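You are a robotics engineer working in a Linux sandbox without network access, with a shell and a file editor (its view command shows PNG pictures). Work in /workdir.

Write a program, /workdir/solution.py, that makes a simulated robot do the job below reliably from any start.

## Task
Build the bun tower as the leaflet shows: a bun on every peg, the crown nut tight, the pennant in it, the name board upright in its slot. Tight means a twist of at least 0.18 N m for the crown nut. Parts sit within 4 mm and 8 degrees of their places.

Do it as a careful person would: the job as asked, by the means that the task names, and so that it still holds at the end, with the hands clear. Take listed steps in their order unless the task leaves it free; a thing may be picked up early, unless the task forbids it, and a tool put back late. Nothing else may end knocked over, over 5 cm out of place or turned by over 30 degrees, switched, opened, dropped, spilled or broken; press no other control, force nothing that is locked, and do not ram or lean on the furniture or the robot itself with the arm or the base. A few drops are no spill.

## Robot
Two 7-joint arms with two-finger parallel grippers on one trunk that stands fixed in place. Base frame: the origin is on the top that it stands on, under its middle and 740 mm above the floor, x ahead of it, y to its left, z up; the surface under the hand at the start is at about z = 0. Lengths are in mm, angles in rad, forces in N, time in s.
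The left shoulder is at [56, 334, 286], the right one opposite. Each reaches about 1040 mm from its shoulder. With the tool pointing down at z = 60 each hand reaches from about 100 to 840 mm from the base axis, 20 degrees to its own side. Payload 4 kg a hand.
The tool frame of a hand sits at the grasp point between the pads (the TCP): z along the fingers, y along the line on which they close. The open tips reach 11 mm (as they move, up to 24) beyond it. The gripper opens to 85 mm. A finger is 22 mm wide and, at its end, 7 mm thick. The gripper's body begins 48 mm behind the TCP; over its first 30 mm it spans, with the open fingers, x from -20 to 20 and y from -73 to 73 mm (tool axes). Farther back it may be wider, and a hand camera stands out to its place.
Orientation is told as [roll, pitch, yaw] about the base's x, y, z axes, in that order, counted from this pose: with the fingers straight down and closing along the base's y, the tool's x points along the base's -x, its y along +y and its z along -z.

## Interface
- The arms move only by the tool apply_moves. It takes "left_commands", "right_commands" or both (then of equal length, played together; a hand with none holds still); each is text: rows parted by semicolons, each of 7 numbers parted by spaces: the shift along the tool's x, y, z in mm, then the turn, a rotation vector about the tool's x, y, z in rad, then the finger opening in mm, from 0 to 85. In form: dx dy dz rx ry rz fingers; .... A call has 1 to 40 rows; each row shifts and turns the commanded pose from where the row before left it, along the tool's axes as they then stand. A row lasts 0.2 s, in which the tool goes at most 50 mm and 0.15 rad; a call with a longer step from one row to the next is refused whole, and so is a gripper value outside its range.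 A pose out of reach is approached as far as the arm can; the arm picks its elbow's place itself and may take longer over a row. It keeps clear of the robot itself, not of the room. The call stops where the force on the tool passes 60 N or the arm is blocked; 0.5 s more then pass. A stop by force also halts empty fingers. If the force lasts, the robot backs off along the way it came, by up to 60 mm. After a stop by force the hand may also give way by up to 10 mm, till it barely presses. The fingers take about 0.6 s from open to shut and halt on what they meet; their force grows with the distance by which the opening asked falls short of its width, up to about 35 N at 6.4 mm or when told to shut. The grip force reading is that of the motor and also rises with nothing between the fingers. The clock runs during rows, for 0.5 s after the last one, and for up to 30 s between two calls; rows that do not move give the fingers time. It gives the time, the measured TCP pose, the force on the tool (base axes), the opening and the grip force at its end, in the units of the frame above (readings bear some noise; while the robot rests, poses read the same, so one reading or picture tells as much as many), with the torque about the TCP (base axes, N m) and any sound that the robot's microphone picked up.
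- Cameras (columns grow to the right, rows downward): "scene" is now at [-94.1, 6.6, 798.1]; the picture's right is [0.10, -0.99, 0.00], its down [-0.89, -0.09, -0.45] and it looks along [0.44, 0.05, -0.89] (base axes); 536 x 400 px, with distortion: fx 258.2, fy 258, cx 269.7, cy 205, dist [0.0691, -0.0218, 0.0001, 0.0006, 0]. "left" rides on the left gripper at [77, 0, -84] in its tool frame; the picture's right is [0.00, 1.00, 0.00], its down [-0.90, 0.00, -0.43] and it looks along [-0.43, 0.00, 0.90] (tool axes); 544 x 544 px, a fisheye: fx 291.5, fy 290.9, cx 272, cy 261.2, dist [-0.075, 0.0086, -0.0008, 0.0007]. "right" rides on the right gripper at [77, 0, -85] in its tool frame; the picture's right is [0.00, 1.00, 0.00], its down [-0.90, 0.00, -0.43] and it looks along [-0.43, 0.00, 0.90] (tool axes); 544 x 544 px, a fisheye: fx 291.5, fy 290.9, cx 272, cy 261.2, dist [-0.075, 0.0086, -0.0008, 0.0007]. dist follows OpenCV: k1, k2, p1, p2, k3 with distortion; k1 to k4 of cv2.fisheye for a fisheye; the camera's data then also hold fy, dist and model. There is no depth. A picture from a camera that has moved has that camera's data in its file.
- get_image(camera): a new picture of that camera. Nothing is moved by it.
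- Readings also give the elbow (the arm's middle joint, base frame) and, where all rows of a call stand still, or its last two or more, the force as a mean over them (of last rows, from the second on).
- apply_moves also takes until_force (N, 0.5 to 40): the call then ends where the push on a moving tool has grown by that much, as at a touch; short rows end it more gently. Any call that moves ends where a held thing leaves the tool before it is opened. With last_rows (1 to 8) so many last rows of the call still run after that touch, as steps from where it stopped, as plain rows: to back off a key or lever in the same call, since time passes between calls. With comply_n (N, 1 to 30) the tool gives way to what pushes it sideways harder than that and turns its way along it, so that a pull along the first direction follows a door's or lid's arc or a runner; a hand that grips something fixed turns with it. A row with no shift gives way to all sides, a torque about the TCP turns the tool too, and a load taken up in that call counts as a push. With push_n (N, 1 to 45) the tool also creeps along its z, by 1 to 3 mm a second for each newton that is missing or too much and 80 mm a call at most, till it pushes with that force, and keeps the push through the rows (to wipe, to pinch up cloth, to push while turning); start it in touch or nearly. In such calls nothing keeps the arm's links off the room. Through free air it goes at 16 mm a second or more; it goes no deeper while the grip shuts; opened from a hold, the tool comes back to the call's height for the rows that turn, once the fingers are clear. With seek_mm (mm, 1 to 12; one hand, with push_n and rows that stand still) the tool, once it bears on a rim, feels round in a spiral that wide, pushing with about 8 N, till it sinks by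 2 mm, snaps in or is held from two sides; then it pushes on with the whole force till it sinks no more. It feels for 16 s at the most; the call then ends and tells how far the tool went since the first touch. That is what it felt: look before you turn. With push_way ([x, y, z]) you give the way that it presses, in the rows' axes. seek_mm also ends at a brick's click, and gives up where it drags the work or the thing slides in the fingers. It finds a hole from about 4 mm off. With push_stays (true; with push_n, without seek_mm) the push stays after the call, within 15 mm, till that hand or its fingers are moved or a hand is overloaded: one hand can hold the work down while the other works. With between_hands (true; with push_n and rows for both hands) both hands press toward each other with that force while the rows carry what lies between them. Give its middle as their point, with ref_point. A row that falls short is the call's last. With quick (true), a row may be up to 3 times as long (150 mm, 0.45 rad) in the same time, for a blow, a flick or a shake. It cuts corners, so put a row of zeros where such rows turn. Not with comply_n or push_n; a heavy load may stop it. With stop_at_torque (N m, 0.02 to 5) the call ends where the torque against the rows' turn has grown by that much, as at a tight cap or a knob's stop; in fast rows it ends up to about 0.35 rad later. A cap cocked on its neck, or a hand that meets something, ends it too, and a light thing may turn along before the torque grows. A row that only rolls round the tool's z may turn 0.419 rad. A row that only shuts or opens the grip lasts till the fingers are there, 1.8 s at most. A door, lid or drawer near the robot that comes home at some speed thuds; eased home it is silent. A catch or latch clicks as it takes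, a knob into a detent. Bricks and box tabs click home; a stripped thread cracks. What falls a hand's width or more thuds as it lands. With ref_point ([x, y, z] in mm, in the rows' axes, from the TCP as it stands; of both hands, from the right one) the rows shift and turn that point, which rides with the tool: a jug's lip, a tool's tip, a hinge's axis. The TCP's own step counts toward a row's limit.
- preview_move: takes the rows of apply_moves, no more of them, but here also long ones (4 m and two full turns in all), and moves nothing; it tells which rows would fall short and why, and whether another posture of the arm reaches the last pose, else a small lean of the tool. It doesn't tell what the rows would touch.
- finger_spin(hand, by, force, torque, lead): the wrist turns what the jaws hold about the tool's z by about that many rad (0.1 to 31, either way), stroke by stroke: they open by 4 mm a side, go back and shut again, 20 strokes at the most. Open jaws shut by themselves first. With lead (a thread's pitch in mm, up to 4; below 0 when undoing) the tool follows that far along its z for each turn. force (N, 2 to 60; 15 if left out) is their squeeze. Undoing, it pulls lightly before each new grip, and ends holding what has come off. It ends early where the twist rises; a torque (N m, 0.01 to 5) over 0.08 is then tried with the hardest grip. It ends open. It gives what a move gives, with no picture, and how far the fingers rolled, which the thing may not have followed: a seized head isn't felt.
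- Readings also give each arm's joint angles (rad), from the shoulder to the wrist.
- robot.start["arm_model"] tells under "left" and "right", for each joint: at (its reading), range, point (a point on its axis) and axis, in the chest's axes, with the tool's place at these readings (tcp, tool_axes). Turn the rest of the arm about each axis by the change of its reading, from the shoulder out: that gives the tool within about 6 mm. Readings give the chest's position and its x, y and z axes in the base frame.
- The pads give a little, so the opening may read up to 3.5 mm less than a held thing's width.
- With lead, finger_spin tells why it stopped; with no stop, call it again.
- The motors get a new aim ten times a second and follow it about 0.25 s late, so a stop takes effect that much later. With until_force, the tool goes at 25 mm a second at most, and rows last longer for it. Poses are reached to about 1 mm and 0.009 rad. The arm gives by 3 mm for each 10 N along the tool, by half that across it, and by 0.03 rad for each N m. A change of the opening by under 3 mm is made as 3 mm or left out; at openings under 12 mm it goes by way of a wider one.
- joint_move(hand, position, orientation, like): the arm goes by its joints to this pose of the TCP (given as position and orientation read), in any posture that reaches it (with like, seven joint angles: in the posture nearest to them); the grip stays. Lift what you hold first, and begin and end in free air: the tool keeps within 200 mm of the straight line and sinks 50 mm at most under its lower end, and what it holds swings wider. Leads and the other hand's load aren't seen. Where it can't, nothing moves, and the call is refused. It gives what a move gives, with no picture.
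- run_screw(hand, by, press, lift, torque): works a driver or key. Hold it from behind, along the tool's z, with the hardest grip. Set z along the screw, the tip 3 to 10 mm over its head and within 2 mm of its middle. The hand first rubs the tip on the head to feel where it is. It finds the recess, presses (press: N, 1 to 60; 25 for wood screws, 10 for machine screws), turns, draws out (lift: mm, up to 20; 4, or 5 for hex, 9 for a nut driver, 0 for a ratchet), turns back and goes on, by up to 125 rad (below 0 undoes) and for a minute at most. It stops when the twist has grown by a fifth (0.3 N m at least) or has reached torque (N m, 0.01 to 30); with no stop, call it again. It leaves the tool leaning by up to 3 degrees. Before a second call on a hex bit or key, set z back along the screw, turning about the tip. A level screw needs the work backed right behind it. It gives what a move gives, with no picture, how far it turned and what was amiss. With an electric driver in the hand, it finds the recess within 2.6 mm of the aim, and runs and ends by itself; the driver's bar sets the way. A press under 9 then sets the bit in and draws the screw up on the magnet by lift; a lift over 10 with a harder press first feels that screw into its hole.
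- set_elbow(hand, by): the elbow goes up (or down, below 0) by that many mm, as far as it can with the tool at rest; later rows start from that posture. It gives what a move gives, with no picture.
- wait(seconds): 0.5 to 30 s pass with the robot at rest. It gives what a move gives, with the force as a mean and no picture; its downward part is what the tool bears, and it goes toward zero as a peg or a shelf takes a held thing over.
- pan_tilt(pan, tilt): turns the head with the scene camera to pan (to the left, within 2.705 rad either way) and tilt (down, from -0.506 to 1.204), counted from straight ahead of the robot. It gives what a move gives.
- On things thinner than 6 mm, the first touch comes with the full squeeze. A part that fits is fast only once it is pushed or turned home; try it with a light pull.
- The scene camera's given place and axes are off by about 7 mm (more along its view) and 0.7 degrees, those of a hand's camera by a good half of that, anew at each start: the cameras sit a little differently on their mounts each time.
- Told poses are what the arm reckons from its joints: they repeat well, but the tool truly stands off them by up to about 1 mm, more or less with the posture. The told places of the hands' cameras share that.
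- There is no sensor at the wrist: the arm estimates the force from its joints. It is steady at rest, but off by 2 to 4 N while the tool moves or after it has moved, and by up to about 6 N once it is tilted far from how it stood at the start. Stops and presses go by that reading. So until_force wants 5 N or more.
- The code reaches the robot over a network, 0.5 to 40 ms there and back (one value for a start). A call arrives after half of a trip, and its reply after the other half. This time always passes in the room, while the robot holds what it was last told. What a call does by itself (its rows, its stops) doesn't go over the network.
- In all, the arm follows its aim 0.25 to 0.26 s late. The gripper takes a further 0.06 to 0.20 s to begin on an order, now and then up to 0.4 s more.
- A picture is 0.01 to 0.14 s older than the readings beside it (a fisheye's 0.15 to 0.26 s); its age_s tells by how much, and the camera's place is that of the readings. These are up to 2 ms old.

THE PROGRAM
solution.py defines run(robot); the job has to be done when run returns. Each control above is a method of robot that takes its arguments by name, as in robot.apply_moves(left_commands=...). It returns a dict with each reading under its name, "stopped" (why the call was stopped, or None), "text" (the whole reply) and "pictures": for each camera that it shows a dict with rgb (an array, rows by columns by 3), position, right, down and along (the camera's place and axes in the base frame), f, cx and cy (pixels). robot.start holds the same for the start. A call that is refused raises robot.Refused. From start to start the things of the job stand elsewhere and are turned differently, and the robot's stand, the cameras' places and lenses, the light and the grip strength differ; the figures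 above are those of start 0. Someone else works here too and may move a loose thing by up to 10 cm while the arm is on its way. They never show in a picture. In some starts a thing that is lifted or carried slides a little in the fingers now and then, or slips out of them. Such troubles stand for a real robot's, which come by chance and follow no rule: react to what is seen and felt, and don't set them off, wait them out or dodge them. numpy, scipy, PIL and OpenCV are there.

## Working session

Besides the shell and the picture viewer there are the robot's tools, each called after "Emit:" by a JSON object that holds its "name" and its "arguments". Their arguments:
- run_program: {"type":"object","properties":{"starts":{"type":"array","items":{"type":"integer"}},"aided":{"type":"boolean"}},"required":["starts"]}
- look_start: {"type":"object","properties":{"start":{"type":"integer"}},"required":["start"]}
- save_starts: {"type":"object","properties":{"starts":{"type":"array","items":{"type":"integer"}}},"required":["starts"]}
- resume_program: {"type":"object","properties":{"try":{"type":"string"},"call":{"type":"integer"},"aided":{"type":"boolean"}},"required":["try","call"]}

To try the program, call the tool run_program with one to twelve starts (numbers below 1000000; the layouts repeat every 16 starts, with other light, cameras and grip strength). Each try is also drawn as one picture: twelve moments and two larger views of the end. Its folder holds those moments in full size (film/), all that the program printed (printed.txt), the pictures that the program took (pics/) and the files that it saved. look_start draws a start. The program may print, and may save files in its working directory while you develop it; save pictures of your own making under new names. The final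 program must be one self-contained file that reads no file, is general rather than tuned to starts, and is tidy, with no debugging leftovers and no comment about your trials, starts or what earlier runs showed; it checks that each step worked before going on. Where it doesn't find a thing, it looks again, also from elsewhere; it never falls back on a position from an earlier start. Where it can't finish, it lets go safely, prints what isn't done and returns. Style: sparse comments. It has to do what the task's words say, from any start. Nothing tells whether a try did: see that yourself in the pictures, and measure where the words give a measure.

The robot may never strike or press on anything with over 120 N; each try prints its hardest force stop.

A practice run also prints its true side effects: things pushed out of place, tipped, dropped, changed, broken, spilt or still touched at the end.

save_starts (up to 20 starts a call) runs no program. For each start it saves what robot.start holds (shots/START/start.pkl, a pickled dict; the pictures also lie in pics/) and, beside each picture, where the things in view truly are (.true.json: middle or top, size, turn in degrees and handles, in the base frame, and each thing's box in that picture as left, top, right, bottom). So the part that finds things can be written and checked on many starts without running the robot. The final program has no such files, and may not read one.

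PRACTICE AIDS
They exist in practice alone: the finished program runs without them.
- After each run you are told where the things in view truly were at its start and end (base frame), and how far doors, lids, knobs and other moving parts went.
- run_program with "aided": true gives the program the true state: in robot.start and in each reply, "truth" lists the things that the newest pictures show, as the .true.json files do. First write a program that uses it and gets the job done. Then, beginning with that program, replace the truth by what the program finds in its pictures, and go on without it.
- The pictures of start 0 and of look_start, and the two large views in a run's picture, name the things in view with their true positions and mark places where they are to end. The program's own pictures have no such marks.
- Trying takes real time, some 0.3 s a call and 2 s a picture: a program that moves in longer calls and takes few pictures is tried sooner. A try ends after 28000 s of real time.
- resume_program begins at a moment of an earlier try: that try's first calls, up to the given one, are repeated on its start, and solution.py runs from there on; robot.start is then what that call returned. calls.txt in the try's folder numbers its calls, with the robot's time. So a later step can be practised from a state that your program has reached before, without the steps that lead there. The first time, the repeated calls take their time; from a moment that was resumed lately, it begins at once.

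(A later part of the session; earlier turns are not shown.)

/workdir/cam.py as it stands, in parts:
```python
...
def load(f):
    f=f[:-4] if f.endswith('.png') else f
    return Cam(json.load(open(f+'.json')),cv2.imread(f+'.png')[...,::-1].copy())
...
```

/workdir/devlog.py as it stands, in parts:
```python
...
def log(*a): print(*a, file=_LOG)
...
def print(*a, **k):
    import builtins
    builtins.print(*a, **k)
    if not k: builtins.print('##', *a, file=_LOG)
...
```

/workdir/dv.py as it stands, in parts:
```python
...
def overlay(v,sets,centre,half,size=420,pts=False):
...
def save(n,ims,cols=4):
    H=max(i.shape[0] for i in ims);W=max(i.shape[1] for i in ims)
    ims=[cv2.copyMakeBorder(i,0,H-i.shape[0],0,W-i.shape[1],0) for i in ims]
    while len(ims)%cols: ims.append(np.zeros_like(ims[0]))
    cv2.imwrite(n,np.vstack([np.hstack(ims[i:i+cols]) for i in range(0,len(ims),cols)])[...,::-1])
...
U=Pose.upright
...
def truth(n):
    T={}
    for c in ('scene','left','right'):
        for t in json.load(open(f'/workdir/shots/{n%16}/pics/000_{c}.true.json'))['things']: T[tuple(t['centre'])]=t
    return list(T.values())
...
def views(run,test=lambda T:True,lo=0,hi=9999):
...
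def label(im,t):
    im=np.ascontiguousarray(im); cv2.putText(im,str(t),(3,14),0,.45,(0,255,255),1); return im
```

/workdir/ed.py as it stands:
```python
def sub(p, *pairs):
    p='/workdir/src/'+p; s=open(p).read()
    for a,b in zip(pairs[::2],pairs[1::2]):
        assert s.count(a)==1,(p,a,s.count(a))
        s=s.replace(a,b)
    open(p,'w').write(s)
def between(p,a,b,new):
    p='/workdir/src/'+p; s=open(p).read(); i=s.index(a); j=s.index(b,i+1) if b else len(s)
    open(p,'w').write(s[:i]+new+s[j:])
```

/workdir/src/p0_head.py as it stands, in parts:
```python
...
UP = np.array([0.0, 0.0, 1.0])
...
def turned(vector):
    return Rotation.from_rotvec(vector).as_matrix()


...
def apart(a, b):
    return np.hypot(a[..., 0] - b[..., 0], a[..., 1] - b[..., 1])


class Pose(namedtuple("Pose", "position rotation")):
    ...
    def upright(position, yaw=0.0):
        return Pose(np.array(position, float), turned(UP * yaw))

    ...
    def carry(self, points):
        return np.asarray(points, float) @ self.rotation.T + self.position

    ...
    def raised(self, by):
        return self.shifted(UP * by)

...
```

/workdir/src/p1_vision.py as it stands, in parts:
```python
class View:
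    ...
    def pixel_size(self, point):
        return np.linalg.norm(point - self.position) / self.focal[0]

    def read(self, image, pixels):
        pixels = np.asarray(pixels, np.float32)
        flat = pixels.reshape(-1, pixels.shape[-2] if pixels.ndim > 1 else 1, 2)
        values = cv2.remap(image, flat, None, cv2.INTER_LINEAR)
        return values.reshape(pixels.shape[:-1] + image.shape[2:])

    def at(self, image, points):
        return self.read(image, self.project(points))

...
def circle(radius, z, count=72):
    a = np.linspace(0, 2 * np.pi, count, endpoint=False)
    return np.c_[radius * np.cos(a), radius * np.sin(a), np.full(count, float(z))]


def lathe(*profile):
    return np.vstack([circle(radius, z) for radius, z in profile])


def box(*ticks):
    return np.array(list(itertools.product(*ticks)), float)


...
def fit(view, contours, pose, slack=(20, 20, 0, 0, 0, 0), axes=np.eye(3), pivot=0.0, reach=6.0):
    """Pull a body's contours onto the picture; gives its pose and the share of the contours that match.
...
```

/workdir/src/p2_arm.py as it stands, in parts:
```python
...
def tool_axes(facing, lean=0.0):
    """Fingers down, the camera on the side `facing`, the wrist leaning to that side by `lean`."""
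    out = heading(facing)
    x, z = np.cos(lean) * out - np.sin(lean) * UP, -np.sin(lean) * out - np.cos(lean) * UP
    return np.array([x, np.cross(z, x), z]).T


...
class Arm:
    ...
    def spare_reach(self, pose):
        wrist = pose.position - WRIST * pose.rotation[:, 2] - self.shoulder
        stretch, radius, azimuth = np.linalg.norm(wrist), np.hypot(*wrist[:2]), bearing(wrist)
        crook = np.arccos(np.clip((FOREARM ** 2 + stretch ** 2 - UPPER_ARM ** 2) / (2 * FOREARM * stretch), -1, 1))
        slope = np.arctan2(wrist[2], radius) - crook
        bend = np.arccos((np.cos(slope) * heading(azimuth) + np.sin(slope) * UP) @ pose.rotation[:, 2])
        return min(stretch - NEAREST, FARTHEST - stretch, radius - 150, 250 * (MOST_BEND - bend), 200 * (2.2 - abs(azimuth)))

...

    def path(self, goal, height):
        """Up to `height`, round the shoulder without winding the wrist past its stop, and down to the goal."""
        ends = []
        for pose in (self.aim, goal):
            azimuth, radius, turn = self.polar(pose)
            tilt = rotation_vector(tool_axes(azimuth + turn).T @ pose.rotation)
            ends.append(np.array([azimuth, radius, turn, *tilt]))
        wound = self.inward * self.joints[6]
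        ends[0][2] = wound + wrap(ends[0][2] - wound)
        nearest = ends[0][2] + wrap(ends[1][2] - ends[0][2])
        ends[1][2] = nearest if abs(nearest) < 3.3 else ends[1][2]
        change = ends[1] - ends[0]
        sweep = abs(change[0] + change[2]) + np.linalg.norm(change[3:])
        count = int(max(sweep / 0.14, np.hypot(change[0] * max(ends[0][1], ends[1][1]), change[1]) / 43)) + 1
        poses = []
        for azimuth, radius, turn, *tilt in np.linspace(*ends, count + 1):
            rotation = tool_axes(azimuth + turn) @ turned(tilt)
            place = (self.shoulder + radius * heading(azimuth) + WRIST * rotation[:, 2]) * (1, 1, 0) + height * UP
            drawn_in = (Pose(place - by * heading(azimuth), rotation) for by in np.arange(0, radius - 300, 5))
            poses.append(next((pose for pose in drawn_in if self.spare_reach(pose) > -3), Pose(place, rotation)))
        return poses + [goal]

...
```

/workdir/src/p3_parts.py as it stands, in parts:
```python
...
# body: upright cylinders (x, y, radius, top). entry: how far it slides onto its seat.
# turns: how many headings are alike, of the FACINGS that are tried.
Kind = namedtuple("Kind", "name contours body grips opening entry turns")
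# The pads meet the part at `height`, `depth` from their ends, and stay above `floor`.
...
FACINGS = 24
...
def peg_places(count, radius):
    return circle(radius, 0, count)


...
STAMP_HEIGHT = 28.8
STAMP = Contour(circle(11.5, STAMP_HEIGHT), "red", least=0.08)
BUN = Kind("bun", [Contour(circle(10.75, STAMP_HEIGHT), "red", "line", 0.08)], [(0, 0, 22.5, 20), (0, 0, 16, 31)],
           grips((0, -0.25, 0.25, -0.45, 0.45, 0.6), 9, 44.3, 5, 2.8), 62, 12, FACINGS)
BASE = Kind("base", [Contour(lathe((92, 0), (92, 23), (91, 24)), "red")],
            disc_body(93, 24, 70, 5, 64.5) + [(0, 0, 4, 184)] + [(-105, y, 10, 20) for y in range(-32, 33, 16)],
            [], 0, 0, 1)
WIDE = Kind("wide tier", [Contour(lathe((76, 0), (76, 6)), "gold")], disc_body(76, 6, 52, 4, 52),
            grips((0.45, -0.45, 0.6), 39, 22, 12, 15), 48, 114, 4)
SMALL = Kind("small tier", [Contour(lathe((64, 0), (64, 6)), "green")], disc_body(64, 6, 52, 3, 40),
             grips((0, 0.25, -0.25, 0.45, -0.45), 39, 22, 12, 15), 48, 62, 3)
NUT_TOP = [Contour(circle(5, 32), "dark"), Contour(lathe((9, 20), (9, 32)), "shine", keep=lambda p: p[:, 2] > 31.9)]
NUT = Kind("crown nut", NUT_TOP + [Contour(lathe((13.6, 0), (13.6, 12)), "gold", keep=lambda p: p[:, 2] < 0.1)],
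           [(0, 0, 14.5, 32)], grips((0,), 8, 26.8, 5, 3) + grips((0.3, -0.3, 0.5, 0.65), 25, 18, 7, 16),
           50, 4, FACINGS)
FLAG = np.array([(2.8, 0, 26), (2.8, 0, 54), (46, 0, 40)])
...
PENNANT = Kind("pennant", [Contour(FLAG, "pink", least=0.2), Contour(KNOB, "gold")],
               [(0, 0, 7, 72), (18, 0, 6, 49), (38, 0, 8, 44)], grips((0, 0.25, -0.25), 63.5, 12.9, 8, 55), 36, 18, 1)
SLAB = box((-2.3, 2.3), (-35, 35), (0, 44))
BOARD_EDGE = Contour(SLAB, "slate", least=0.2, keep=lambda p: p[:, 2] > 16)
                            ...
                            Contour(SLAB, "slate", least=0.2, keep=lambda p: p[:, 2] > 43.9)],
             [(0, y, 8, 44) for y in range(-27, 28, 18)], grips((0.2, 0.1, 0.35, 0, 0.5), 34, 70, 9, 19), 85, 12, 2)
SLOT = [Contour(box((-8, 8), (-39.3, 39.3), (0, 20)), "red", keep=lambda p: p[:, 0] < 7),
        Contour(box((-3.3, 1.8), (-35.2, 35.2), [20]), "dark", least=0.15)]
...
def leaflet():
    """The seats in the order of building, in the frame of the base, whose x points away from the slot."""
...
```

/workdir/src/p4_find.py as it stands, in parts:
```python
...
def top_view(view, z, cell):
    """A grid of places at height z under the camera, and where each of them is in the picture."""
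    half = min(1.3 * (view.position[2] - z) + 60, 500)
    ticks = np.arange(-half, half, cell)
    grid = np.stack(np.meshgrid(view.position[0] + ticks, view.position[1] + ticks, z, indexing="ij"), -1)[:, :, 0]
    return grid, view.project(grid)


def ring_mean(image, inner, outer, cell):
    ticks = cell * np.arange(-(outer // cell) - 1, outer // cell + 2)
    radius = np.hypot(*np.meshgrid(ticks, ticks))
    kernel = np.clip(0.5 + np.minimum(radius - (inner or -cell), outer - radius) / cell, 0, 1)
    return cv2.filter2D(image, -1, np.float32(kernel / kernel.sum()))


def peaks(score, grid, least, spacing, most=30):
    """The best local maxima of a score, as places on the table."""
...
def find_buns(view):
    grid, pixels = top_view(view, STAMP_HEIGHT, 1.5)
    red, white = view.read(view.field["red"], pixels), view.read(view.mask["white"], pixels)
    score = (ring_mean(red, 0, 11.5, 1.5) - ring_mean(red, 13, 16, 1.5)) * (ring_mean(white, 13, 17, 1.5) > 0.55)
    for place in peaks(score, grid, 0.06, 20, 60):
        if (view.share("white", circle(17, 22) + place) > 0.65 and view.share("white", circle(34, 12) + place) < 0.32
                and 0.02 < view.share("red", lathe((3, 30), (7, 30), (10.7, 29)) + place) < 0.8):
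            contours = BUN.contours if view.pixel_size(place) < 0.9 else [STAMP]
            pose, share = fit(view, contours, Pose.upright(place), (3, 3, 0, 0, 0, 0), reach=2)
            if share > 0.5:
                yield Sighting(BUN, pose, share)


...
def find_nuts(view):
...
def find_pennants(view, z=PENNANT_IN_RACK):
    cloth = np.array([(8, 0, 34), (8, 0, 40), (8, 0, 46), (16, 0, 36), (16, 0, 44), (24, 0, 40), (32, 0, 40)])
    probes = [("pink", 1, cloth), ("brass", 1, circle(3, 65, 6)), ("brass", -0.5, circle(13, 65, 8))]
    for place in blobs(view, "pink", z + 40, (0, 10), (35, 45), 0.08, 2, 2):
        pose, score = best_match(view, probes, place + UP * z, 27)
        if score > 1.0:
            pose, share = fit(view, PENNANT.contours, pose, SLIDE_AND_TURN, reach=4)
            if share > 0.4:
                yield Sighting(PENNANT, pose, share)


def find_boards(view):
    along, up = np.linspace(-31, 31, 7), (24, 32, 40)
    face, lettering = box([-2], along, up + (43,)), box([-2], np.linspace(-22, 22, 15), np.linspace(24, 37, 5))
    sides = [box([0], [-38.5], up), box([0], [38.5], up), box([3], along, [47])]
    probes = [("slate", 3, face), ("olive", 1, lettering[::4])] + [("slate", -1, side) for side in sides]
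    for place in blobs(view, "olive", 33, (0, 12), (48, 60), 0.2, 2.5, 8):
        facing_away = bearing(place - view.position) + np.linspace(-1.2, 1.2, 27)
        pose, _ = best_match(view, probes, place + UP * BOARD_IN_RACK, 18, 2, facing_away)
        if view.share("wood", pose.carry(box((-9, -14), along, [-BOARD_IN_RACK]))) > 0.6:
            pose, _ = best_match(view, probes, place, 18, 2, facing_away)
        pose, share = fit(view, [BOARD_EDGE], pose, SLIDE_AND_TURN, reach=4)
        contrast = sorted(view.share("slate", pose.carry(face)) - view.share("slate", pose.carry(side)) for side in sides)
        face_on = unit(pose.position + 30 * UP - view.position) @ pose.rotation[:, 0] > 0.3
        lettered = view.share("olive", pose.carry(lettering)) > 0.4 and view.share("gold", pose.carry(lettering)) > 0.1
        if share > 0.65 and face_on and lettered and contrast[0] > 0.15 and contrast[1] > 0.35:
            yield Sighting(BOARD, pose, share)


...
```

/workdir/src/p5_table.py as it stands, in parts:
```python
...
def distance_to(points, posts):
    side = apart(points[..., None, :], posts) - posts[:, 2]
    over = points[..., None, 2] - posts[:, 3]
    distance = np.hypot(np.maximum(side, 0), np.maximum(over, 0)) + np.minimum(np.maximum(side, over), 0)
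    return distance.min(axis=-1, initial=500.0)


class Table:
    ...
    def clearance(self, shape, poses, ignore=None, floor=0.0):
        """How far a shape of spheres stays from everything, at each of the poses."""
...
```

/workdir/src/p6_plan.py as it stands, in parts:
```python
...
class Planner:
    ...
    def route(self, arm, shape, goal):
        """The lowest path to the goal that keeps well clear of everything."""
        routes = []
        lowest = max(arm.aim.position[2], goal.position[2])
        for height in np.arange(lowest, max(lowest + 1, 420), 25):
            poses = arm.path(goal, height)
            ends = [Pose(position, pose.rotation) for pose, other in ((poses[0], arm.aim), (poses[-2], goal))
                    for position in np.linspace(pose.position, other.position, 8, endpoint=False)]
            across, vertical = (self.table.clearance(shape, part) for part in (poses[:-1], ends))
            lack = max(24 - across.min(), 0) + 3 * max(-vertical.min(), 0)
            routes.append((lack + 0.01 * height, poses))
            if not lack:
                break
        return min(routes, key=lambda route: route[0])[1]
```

View /workdir/v/a.png

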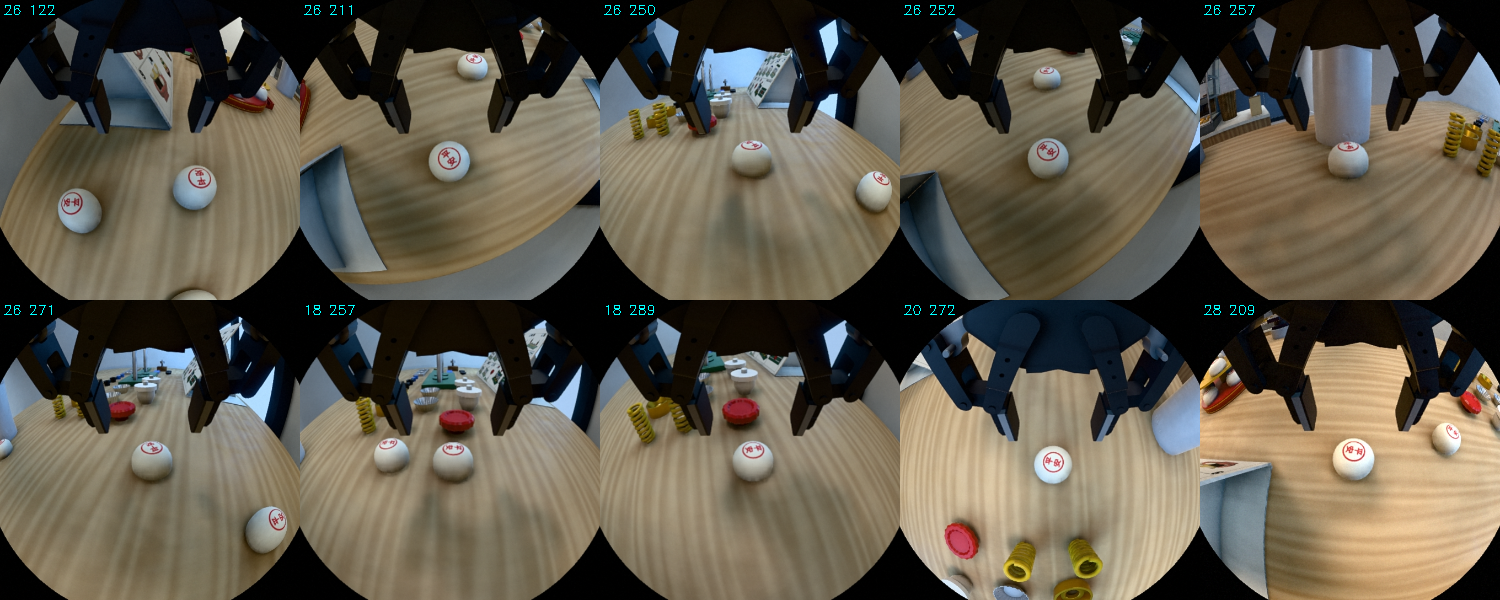

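```bash
cd /workdir && cat > t26.py <<'E'
from dv import *
import sys
rows=[];ims=[]
for run in sorted(os.listdir('keep')):
    n=int(run.split('start')[1]); B=np.array([t['centre'] for t in truth(n) if 'model bun' in t['name']])
    for v in views(run):
        if v.k>130 and v.k%2: continue
        grid, pixels = top_view(v, STAMP_HEIGHT, 1.5)
        red, white = v.read(v.field["red"], pixels), v.read(v.mask["white"], pixels)
        score = (ring_mean(red, 0, 11.5, 1.5) - ring_mean(red, 13, 16, 1.5)) * (ring_mean(white, 13, 17, 1.5) > 0.55)
        for place in peaks(score, grid, 0.06, 20, 60):
            if not (v.share("white", circle(17, 22) + place) > 0.65 and 0.02 < v.share("red", lathe((3, 30), (7, 30), (10.7, 29)) + place) < 0.8): continue
            contours = BUN.contours if v.pixel_size(place) < 0.9 else [STAMP]
            pose, share = fit(v, contours, Pose.upright(place), (3, 3, 0, 0, 0, 0), reach=2)
            if share<.4: continue
            d=apart(B,pose.position).min()
            body=np.median(v.at(v.field['white'],circle(15,25)+place)); out=v.at(v.field['white'],circle(34,12)+place)
            rows.append((n,v.k,d,v.pixel_size(place),share,v.share("white", circle(34, 12) + place),np.mean(out>body-.08),np.mean(out>body*.5),body,*place[:2]))
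np.save('v/rows.npy',np.array(rows))
E
time python3 t26.py; python3 - <<'E'
import numpy as np
r=np.load('/workdir/v/rows.npy'); t=r[:,2]<6; print(t.sum(),(~t).sum())
r=r[r[:,4]>.5]; t=r[:,2]<6
for name,c in (('abs',5),('rel.08',6),('half',7)):
    for th in (.2,.32,.45,.6): print(name,th,'true kept',(r[t,c]<th).sum(),'/',t.sum(),'close',(r[t&(r[:,3]<.8),c]<th).sum(),'/',(t&(r[:,3]<.8)).sum(),'false kept',(r[~t,c]<th).sum())
E
```

```text
991 654
abs 0.2 true kept 674 / 935 close 157 / 185 false kept 41
abs 0.32 true kept 784 / 935 close 165 / 185 false kept 65
abs 0.45 true kept 851 / 935 close 172 / 185 false kept 110
abs 0.6 true kept 899 / 935 close 184 / 185 false kept 189
rel.08 0.2 true kept 909 / 935 close 182 / 185 false kept 52
rel.08 0.32 true kept 927 / 935 close 184 / 185 false kept 69
rel.08 0.45 true kept 932 / 935 close 185 / 185 false kept 131
rel.08 0.6 true kept 935 / 935 close 185 / 185 false kept 200
half 0.2 true kept 794 / 935 close 170 / 185 false kept 30
half 0.32 true kept 896 / 935 close 182 / 185 false kept 59
half 0.45 true kept 919 / 935 close 183 / 185 false kept 106
half 0.6 true kept 930 / 935 close 183 / 185 false kept 181
real	1m26.570s
user	1m26.636s
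sys	0m0.600s
```

```bash
cd /workdir && cat > t27.py <<'E'
from dv import *
r=np.load('v/rows.npy'); r=r[(r[:,4]>.5)&(r[:,2]>=6)&(r[:,6]<.32)]
ims=[]
for n,k,d,ps,sh,a,b,c,body,x,y in r:
    run=f'020_start{int(n)}'; base=[t['centre'] for t in truth(int(n)) if 'base' in t['name']][0]
    v=next(views(run,lo=k,hi=k)); p=np.array([x,y,20])
    if distance_to(np.linspace(p,v.position,60),np.array([[base[0]+10,base[1],90,160]])).min()<0: continue
    ims.append(label(overlay(v,[],p,45,150),f'{int(n)} {int(k)} {d:.0f} {b:.2f}'))
print(len(ims)); save('v/a.png',ims[:40],8)
E
python3 t27.py; grep -n "crown" -A2 runs/020_start17/log.txt | cut -c1-170 | head -30
```

```text
7
329:## crown nut: no good way to take it was seen
330:take crown nut [  29.2 -426.7    0. ] right 0.65 -1.31 13.7
331-  644 r [  42.8 -477.5   97.4] err [-0.7  0.3 -0.1] [ 0 -3  0] F [0.  1.2 2.2] g 50.4 q 0.8 1.0 0.7  
332-  look r [-2.2 -0.6  0.4 -0.2  0.9  5.6]  0
333:## crown nut: it is not where it was
334:take crown nut [233.5 341.4   0. ] right 0 0.52 2.6
335-  658 r [233.5 341.4  96.5] err [ 1.2 -0.   0.5] [ 3 -1  2] F [-0.7 -0.8 -0.3] g 50.4 q 0.4 1.4 -0.7  
336-  look r [-2.2 -0.6  0.4 -0.2  0.9  5.6]  0
337:## crown nut: it is not where it was
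338-  671 r [ 161.6 -696.2  360. ] err [-1.7  0.3 -1.4] [ 2 -5 -4] F [ 0.5 -0.6  0.6] g 50.4 q 0.8 1.5 1.2  
339-  675 l [298.4 345.7 210.2] err [ 0.3  0.3 -0.2] [ 2 -4 -4] F [-0.8  0.5 -1.1] g 84.7 q -0.8 1.2 -0.3  
--
365:## crown nut: no good way to take it was seen
366:take crown nut [  29.  -426.4    0. ] right 0.65 -1.05 14.1
367-  755 r [  55.3 -471.9   97.4] err [ 1.7 -0.8 -0.8] [ 0 -1  3] F [0.1 0.8 2.7] g 50.4 q 1.7 1.6 -1.0  
368-  look r [-2.1 -0.6  0.4  0.   0.9  5.5]  0
369:## crown nut: it is not where it was
370-elbow [1.496, -0.592, 2.754, 2.288, 0.401, 0.997, -0.138] None
371-  761 r [  41.2 -490.2  210.2] err [-0.4 -0.3  0.2] [4 3 2] F [0.8 0.6 0.9] g 85.0 q 2.6 1.2 0.2  
--
390:## crown nut: no good way to take it was seen
391:take crown nut [  28.9 -426.1    0. ] right 0.65 -1.05 14.1
392-  813 r [  55.2 -471.6   97.4] err [ 2.1 -1.6 -0.5] [ 2 -2  7] F [1.3 2.1 2.4] g 50.4 q 1.7 1.6 -1.0  
393-  look r [-2.1 -0.6  0.4  0.   1.   5.5]  0
394:## crown nut: it is not where it was
395-elbow [1.449, -0.606, 2.686, 2.29, 0.429, 1.011, -0.18] None
396-  818 r [  41.  -489.9  210.2] err [-0.6 -0.2  0.1] [ 1  4 -1] F [-0.2  0.9  0.9] g 85.0 q 2.6 1.2 0.2  
--
415:## crown nut: no good way to take it was seen
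416:take crown nut [  29.1 -426.2    0. ] right 0.65 -1.05 14.1
```

View /workdir/v/a.png

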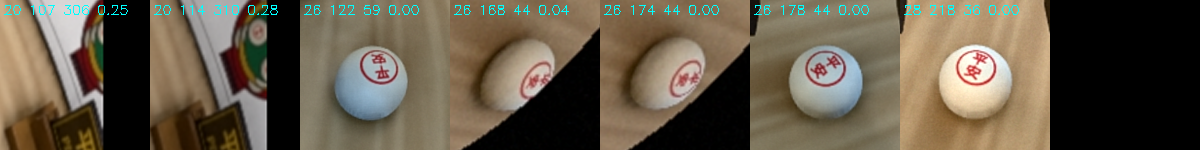

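```bash
cd /workdir && python3 - <<'E'
from ed import *
sub('p4_find.py','''        if (view.share("white", circle(17, 22) + place) > 0.65 and view.share("white", circle(34, 12) + place) < 0.32
''','''        dough, around = (view.at(view.field["white"], ring + place) for ring in (circle(15, 25), circle(34, 12)))
        if (view.share("white", circle(17, 22) + place) > 0.65 and np.mean(around > np.median(dough) - 0.08) < 0.25
''')
E
cat > t28.py <<'E'
from dv import *
ims=[]
run='020_start17'; p=np.array([29,-426.3,0])
seen=[]
for v in views(run,lambda T:apart(T.position,p)<120 and T.position[2]<230):
    if any(np.linalg.norm(v.T.position-s)<5 for s in seen): continue
    seen.append(v.T.position)
    pose,sh=fit(v,NUT.contours,U(p),(5,5,0,0,0,0),reach=4)
    f=list(find_nuts(v))
    print(v.k,v.T.position,pose.position-p,round(sh,2),len(f))
    ims.append(label(cv2.resize(v.rgb[::-1,::-1],(300,300)),f'{v.k}'))
    ims.append(overlay(v,[(c.points,pose) for c in NUT.contours],p+16*UP,35,300))
q=np.array([233.5,341.4,0])
for v in views(run,lambda T:apart(T.position,q)<10):
    ims.append(label(cv2.resize(v.rgb[::-1,::-1],(300,300)),f'{v.k}'))
save('v/a.png',ims[:10],5)
E
python3 t28.py
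```

```text
310 [  44.5 -477.8   98.2] [-0.6  0.1  0. ] 0.74 0
345 [  59.1 -472.7   97.9] [-0.5  0.2  0. ] 0.74 0
348 [  42.9 -490.8  211.6] [-0.2  0.2  0. ] 0.75 1
```

View /workdir/v/a.png

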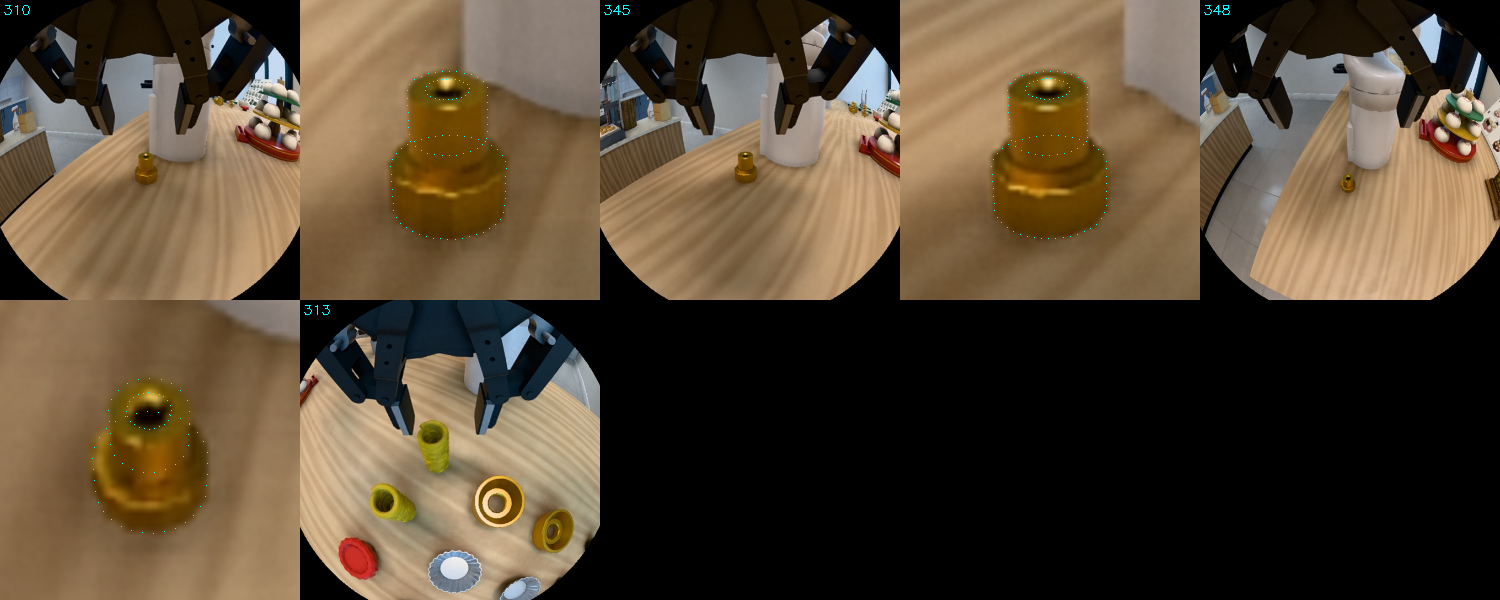

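```bash
cd /workdir && for s in 23 26; do echo == $s; awk '/^take wide/{exit} /^install|^tower|^left|^confirm|SEEK|^in hand/{print}' runs/020_start$s/log.txt | cut -c1-150; done
```

```text
== 23
install bun 0 [366.8 -89.5  24. ]
in hand [-0.1 -0.1  0.2] [ 0.  0. -0.] 0.75
tower True [ 304.  -102.3    0. ] [10.8] [ 0.5 -0.8  0. ]
left 7.8
left -0.2
confirm [-0.5 -0.5  0. ] 0.86 [11.3]
install bun 1 [311.8 -38.4  24. ]
in hand [ 0.1  0.  -0. ] [-0. -0.  0.] 0.87
tower True [ 304.2 -102.4    0. ] [10.9] [ 0.4  0.  -0. ]
left 7.5
left 0.3
confirm [-0.4 -0.1  0. ] 0.91 [11.]
install bun 2 [244.8 -76.2  24. ]
in hand [-0.  -0.   0.6] [ 0. -0. -0.] 0.85
tower True [ 304.  -102.8    0. ] [11.4] [0.5 0.2 0. ]
left -0.2
confirm [ 0.6 -0.4  0. ] 0.93 [11.5]
install bun 3 [ 260.  -149.8   24. ]
in hand [0.  0.1 0.3] [0. 0. 0.] 0.9
tower True [ 304.8 -102.6    0. ] [12.6] [ 2.2 -1.2  0. ]
left 7.2
left 7.0
  223 l [ 261.4 -150.1   49.4] err [0. 0. 0.] [0 0 0] F [-0.9 -0.2  2.5] g 43.6 q 0.0 0.8 0.5 SEEK the left tool went since the first touch: [-0.2, 0.
left -0.3
confirm [-0.5  1.2  0. ] 1.0 [12.9]
install bun 4 [ 334.8 -158.7   24. ]
in hand [ 0.   0.  -0.3] [ 0. -0. -0.] 0.82
tower True [ 304.6 -102.3    0. ] [14.1] [4.1 1.8 0. ]
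left 9.4
left 8.8
left 8.5
  252 l [ 335.8 -158.    49.6] err [0. 0. 0.] [0 0 0] F [-1.6 -0.6  2.7] g 45.2 q 0.2 0.9 0.1 SEEK the left tool went since the first touch: [-1.3, 0.
left -0.1
confirm [-0.3  0.5  0. ] 1.0 [11.9]
== 26
install bun 0 [444.7 -88.5  24. ]
in hand [ 0.1  0.  -0. ] [ 0. -0.  0.] 0.77
tower True [377.6 -92.6   0. ] [5.1] [-2.9  1.7 -0. ]
left 8.1
left 1.6
left 1.3
confirm [-0.6  0.1  0. ] 0.86 [5.5]
install bun 1 [391.5 -29.6  24. ]
in hand [ 0.1 -0.   0.6] [-0.  0.  0.] 0.79
tower True [377.8 -92.6   0. ] [5.2] [ 0.6 -0.2  0. ]
left 0.2
confirm [-0.4  0.1  0. ] 0.93 [5.3]
install bun 2 [322.4 -59.8  24. ]
in hand [0.1 0.2 0.1] [0. 0. 0.] 0.77
tower True [377.2 -92.2   0. ] [5.9] [-1.  -0.1 -0. ]
left -0.1
confirm [1. 1. 0.] 0.95 [6.9]
install bun 3 [ 329.9 -136.2   24. ]
in hand [ 0.   0.  -0.5] [ 0. -0. -0.] 0.84
tower True [377.7 -92.5   0. ] [8.1] [ 1.4 -1.2  0. ]
left 10.2
left 10.0
  229 l [ 330.4 -134.2   50.3] err [0. 0. 0.] [0 0 0] F [1.9 1.4 1.6] g 45.2 q -0.6 0.9 0.2 SEEK the left tool went since the first touch: [-0.9, 2.4,
left 0.1
confirm [0.4 0.4 0. ] 0.86 [6.]
install bun 4 [ 403.7 -151.6   24. ]
in hand [ 0.2 -0.  -0.2] [-0.  0.  0.] 0.75
tower True [378.1 -91.4   0. ] [7.1] [1.8 1.8 0. ]
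left 7.8
left 7.6
  280 r [ 404.5 -149.7   49.4] err [0. 0. 0.] [0 0 0] F [-3.3 -0.9  0. ] g 45.6 q 0.2 0.5 -1.5 SEEK the right tool went since the first touch: [-0.8, 
left -0.3
confirm [-0.2  0.4  0. ] 0.95 [6.2]
```

```bash
cd /workdir && cat >> dv.py <<'E'
def installs(run):
    """(kind name, peg, planned place, view at the hover, base after, final tool position) per install"""
    L=open(f'/workdir/runs/{run}/log.txt').read().split('\n'); lo=0
    vec=lambda l,i=0: np.array(re.findall(r'\[([^\]]*)\]',l)[i].split(),float)
    for i,l in enumerate(L):
        if l.startswith('install'):
            j=next((j for j in range(i,min(i+8,len(L))) if L[j].startswith('in hand')),None)
            if j is None: continue
            at=vec(L[j-1])+vec(L[j-1],1)
            v=next(views(run,lambda T:np.linalg.norm(T.position-at)<7,lo=lo),None)
            t=next((x for x in L[j:j+3] if x.startswith('tower')),None)
            if v is None or t is None: continue
            lo=v.k+1
            m=re.match(r'install (.*) (\S+) \[',l)
            yield m[1],m[2],vec(l),v,U(vec(t),np.radians(vec(t,1)[0])),np.radians(vec(t,1)[1:])
E
cat > t29.py <<'E'
from dv import *
ims=[]
for run in ('020_start23','020_start26'):
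    for name,peg,p,v,base,tw in installs(run):
        if name=='bun' and p[2]<30:
            pg=base@U(peg_places(5,64.5)[int(peg)]+24*UP)
            ims.append(label(overlay(v,[(BASE.contours[0].points,base),(lathe((3,0),(3,12)),pg)],pg.position+10*UP,75,300),f'{v.k}'))
save('v/a.png',ims[:10],5)
E
python3 t29.py
```

```text
(no output)
```

View /workdir/v/a.png

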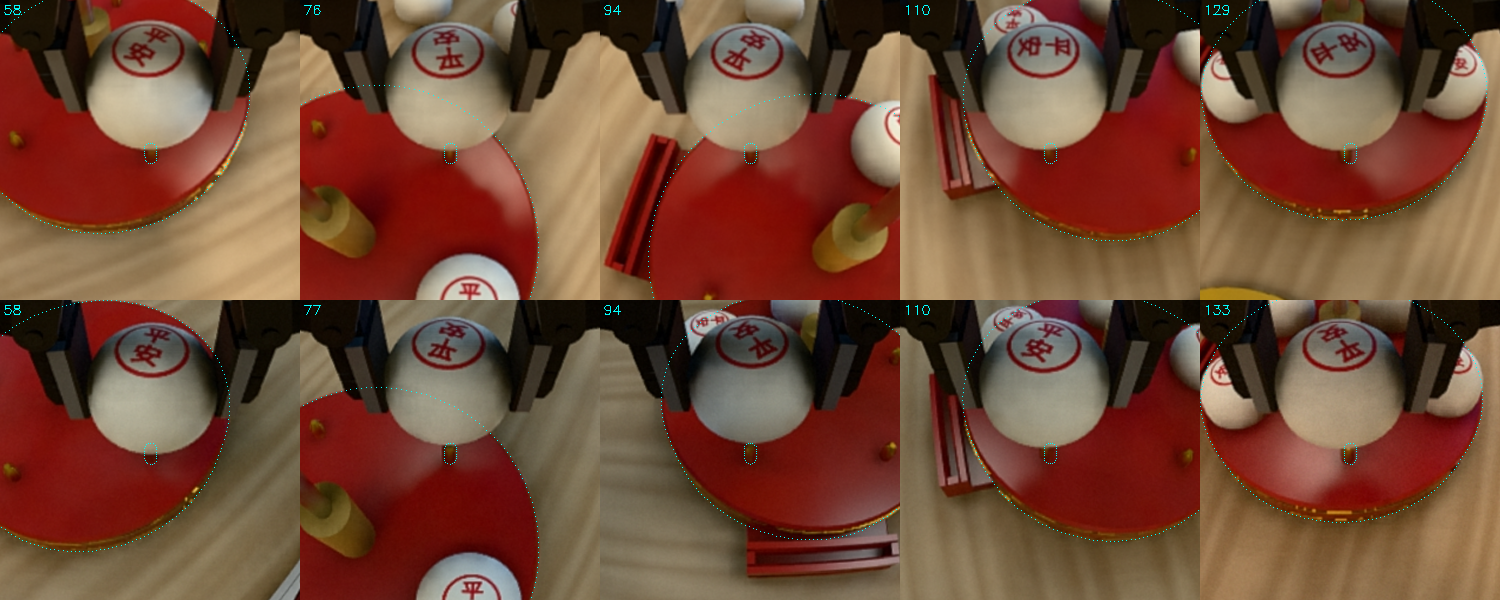

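```bash
cd /workdir && grep -n -B2 -iE "leaves|left the|has left|slip|lost|thud" runs/*/log.txt | grep -vE "^--" | sed -E 's/runs\///; s/log.txt//; s/err/e/; s/\] \[[^]]*\] F/] F/' | cut -c1-215 | head -50
```

```text
016_start0/-81-  186 r [216.9 108.6  85.7] e [0.3 0.2 0.5] F [-0.7 -1.4 -1.5] g 44.8 q 0.2 0.8 0.2  
016_start0/-82-install bun 2 [338.8  21.5  24. ]
016_start0/:83:  189 r [338.4  21.4 106.8] e [0.8 1.  0.7] F [ 0.3 -2.   1.3] g 6.1 q -0.2 0.8 1.7  stopped in row 14 (right hand): the held thing left the tool; the commanded pose is now the measured one
016_start0/-407-  867 l [ 112.7 -148.6   26.5] e [-0.3  0.6 -0.7] F [-1.1 -0.3 -0.1] g 50.2 q 0.2 0.7 0.0  
016_start0/-408-  868 l [ 112.7 -148.6   26.5] e [-0.3  0.6 -0.9] F [-1.1 -0.2 -0.1] g 25.8 q 0.2 0.7 0.0  
016_start0/:409:  870 l [ 112.7 -148.6   86.5] e [-0.2  0.5 -0.2] F [-0.8 -1.9 -0.7] g 0.0 q 0.2 0.8 0.0  stopped in row 5 (left hand): the held thing left the tool; the commanded pose is now the measured one
016_start15/-106-  216 r [  36.4 -582.9   26.6] e [ 0.3 -0.7  0.5] F [-0.2 -1.   1.5] g 61.7 q 0.4 0.5 0.7  
016_start15/-107-  218 r [  36.4 -582.9   26.6] e [ 0.3 -0.8  0.7] F [-0.1 -0.9  1.4] g 45.5 q 0.4 0.5 0.7  
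016_start15/:108:  220 r [  36.4 -582.9   86.6] e [-0.3 -0.9  0. ] F [ 0.  -0.6  0.9] g 5.0 q 0.6 0.7 0.6  stopped in row 5 (right hand): the held thing left the tool; the commanded pose is now the measured one
019_start19/-334-  747 r [ 283.1 -454.    42.1] e [-0.3 -1.  -0.8] F [ 0.  -0.9  1.2] g 17.9 q -0.1 0.7 -0.1  
019_start19/-335-  749 r [ 283.1 -454.   102.1] e [ 0.1 -0.5 -0.3] F [-0.9 -0.4 -0.6] g 17.9 q -0.1 0.9 -0.1  
019_start19/:336:  753 r [ 334.2 -166.9   71.3] e [ 0.4 -0.8 -1.1] F [-2.1  0.5  1.7] g 0.0 q -0.4 0.9 -0.3  stopped in row 14 (right hand): the held thing left the tool; the commanded pose is now the measured one
019_start20/-212-  478 l [497.3 244.1  89.3] e [-0.3  0.   0. ] F [ 1.2 -0.4 -0.1] g 43.6 q -0.3 0.7 -0.7  
019_start20/-213-install bun 2 [343.8 -87.3  76. ]
019_start20/:214:  479 l [344.  -87.9 162.2] e [153.1 332.1 -61.3] F [ 1.3 -0.9  1.1] g 0.0 q -0.3 0.8 -0.7  stopped in row 1 (left hand): the held thing left the tool; the commanded pose is now the measured one
```

```bash
cd /workdir && grep -n -B6 "did not close" runs/020_start28/log.txt | cut -c1-200; grep -n -B5 -A3 -m1 "stopped on its way" runs/020_start28/log.txt | cut -c1-260;  grep -n -B1 -A3 "stopped on its way" runs/020_start28/log.txt | tail -8 | cut -c1-260
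```

```text
217-  423 l [529.4 260.1  95.7] err [-1.3 -0.3  0.4] [ 3 -2  4] F [ 1.1 -0.8 -0.3] g 62.7 q -0.2 0.8 -0.3  
218-  look l [ 4.2 -1.5  6.4 -5.8  4.1 -2.2]  4
219-  427 l [528.8 258.4  25.7] err [-1.5  0.4 -0.2] [3 0 4] F [-0.1 -0.8 -0.6] g 62.7 q -0.1 0.6 -0.3  
220-  428 l [527.7 258.7  26.1] err [-0.5  0.1  0.2] [ 3 -2  4] F [-0.2 -0.6 -0.3] g 0.0 q -0.1 0.6 -0.3  
221-  430 l [527.7 258.7  26.1] err [-0.5  0.1  0.2] [ 3 -2  4] F [-0.4 -0.6 -0.4] g 62.1 q -0.1 0.6 -0.3  
222-  431 l [527.1 258.6  96.3] err [-0.3 -0.6  0.3] [0 0 0] F [1.2 0.8 0.1] g 62.1 q -0.2 0.8 -0.3  
223:## bun: the fingers did not close on it
295-  537 r [167.9 328.3  27. ] err [-0.1 -0.3 -1. ] [-3  1  2] F [ 1.5 -0.6 -1.7] g 61.5 q -0.1 1.2 -1.2  
296-  539 r [167.9 328.3  27. ] err [ 0.4 -0.6 -0.9] [-3  1  2] F [ 1.5 -0.7 -1. ] g 44.0 q -0.1 1.2 -1.2  
297-  541 r [167.9 328.3  87. ] err [ 0.  -0.6 -0.8] [-3  0  2] F [ 1.3 -0.3 -1. ] g 44.0 q -0.1 1.3 -1.3  
298-install bun 1 [302.5 -26.8 128. ]
299-  547 r [295.2 -14.8 211.1] err [-180.7   16.7  199.4] [    2     6 -1303] F [0.4 0.1 1.5] g 44.0 q -0.9 2.1 -0.9  right hand out of reach, approached as far as the arm can: row 23 (row 23: joint 6 at its end (1 is at the shoulder); short by 11.0 mm and 0.
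300:## bun: the right arm stopped on its way
301-  548 r [114.5   1.9 410.5] err [-0.2 -0.1  0.1] [-1 -1  3] F [0.4 0.1 1.5] g 44.0 q -0.9 2.1 -0.9  
302-install bun 1 [302.5 -26.8 128. ]
303-  549 r [290.2 -20.1 211.1] err [-174.3   19.5  200.7] [    8    13 -1816] F [-0.5 -0.4  1.4] g 44.0 q -0.9 2.0 -0.9  right hand out of reach, approached as far as the arm can: row 2 (row 2: joint 6 at its end (1 is at the shoulder); short by 18.0 mm and 0
304:## bun: the right arm stopped on its way
305-  550 r [115.9  -0.6 411.8] err [ 0.   0.1 -0.1] [0 0 0] F [-0.5 -0.5  1.4] g 44.0 q -0.9 2.0 -0.9  
306-install bun 1 [302.5 -26.8 128. ]
307-  551 r [302.2 -12.7 211.1] err [-185.3   12.   200.6] [  14    6 -762] F [ 0.1 -1.1  1.2] g 44.0 q -1.0 2.1 -0.9  right hand out of reach, approached as far as the arm can: row 2 (row 2: joint 6 at its end (1 is at the shoulder); short by 27.0 mm and 0.12
308:## bun: the right arm stopped on its way
309-  552 r [116.9  -0.7 411.7] err [ 0.   0.  -0.1] [0 0 2] F [ 0.  -1.1  1.2] g 44.0 q -1.0 2.1 -0.9  
310-install bun 1 [302.5 -26.8 128. ]
311-  558 r [312.7 -36.5 211.1] err [-0.   0.1 -1.1] [2 3 2] F [-0.1  1.7  0.7] g 44.0 q -0.6 1.0 -1.1  
```

```bash
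cd /workdir && cp -r src src_bak1 && python3 - <<'E'
from ed import *
# routes
sub('p2_arm.py','''    def path(self, goal, height):
''','''    def path(self, goal, height, straighten):
''','''        for azimuth, radius, turn, *tilt in np.linspace(*ends, count + 1):
            rotation = tool_axes(azimuth + turn) @ turned(tilt)
''','''        for k, (azimuth, radius, turn, *tilt) in enumerate(np.linspace(*ends, count + 1)):
            rotation = tool_axes(azimuth + turn) @ turned(np.multiply(tilt, 1 - straighten * np.sin(np.pi * k / count)))
''')
between('p6_plan.py','''        for height in np.arange(lowest''',None,'''        for height, straighten in itertools.product(np.arange(lowest, max(lowest + 1, 420), 25), (0, 1)):
            poses = arm.path(goal, height, straighten)
            ends = [Pose(position, pose.rotation) for pose, other in ((poses[0], arm.aim), (poses[-2], goal))
                    for position in np.linspace(pose.position, other.position, 8, endpoint=False)]
            across, vertical = (self.table.clearance(shape, part) for part in (poses[:-1], ends))
            spare = min(arm.spare_reach(pose) for pose in poses[1:])
            lack = max(24 - across.min(), 0) + 3 * max(-vertical.min(), -across.min(), 0) + 0.3 * max(-15 - spare, 0)
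            routes.append((lack + 0.01 * height + 0.1 * straighten, poses))
            if not lack:
                break
        return min(routes, key=lambda route: route[0])[1]


''')
# colour that each part shows
sub('p3_parts.py','''# turns: how many headings are alike, of the FACINGS that are tried.
Kind = namedtuple("Kind", "name contours body grips opening entry turns")''','''# turns: how many headings are alike, of the FACINGS that are tried. patch: a colour and points that show it.
Kind = namedtuple("Kind", "name contours body grips opening entry turns patch")''',
'''9, 44.3, 5, 2.8), 62, 12, FACINGS)''','''9, 44.3, 5, 2.8), 62, 12, FACINGS, ("white", circle(16, 24)))''',
'''            [], 0, 0, 1)''','''            [], 0, 0, 1, ("red", circle(86, 24)))''',
'''48, 114, 4)''','''48, 114, 4, ("gold", circle(66, 6)))''',
'''48, 62, 3)''','''48, 62, 3, ("green", circle(55, 6)))''',
'''           50, 4, FACINGS)''','''           50, 4, FACINGS, ("gold", circle(8, 22)))''',
'''KNOB = ''','''CLOTH = np.array([(8, 0, 34), (8, 0, 40), (8, 0, 46), (16, 0, 36), (16, 0, 44), (24, 0, 40), (32, 0, 40)])
KNOB = ''',
'''63.5, 12.9, 8, 55), 36, 18, 1)''','''63.5, 12.9, 8, 55),
               36, 18, 1, ("pink", CLOTH))''',
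'''34, 70, 9, 19), 85, 12, 2)''','''34, 70, 9, 19),
             85, 12, 2, ("olive", box([-2], np.linspace(-22, 22, 15), np.linspace(24, 37, 5))))''')
sub('p4_find.py','''    cloth = np.array([(8, 0, 34), (8, 0, 40), (8, 0, 46), (16, 0, 36), (16, 0, 44), (24, 0, 40), (32, 0, 40)])
    probes = [("pink", 1, cloth)''','''    probes = [("pink", 1, CLOTH)''',
'''box([-2], np.linspace(-22, 22, 15), np.linspace(24, 37, 5))''','''BOARD.patch[1]''')
E
cat > t30.py <<'E'
from dv import *
import collections
res=collections.defaultdict(list)
for run in sorted(os.listdir('keep')):
    seats=list(leaflet()); ins=list(installs(run))
    for name,peg,p,v,base,tw in ins:
        seat=[s for s in seats if s.kind.name==name and str(s.peg)==peg and abs(s.pose.position[2]-p[2])<1][0]
        place=base@seat.pose
        if seat.kind is NUT: place=place.raised(-7.5)
        w=next(views(run,lo=v.k+1),None)
        if w is None: continue
        c,pts=seat.kind.patch
        pose,sh=fit(w,seat.kind.contours,place,(3,3,0,0,0,0),reach=4)
        res[name].append((round(float(w.share(c,place.carry(pts))),2),round(float(v.share(c,place.carry(pts))),2),round(sh,2)))
for k,r in res.items():
    r=np.array(r); print(k,len(r),'after',np.sort(r[:,0])[:8].tolist(),'before',np.sort(r[:,1])[-3:].tolist(),'fit',np.sort(r[:,2])[:6].tolist())
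E
python3 t30.py
```

```text
bun 70 after [0.52, 0.62, 0.67, 0.68, 0.81, 0.92, 0.94, 0.97] before [0.75, 0.8, 0.93] fit [0.17, 0.26, 0.29, 0.32, 0.39, 0.57]
wide tier 6 after [0.97, 0.99, 0.99, 0.99, 0.99, 0.99] before [0.53, 0.53, 0.54] fit [0.92, 0.92, 0.92, 0.94, 0.94, 0.96]
small tier 6 after [1.0, 1.0, 1.0, 1.0, 1.0, 1.0] before [0.91, 0.91, 0.92] fit [0.98, 0.98, 0.98, 0.99, 0.99, 0.99]
crown nut 4 after [1.0, 1.0, 1.0, 1.0] before [0.16, 0.17, 0.18] fit [0.66, 0.74, 0.77, 0.78]
pennant 4 after [0.9, 0.91, 0.97, 1.0] before [0.0, 0.0, 0.0] fit [0.28, 0.5, 0.58, 0.7]
name board 4 after [0.5, 0.55, 0.63, 0.64] before [0.0, 0.0, 0.0] fit [0.38, 0.44, 0.56, 0.64]
```

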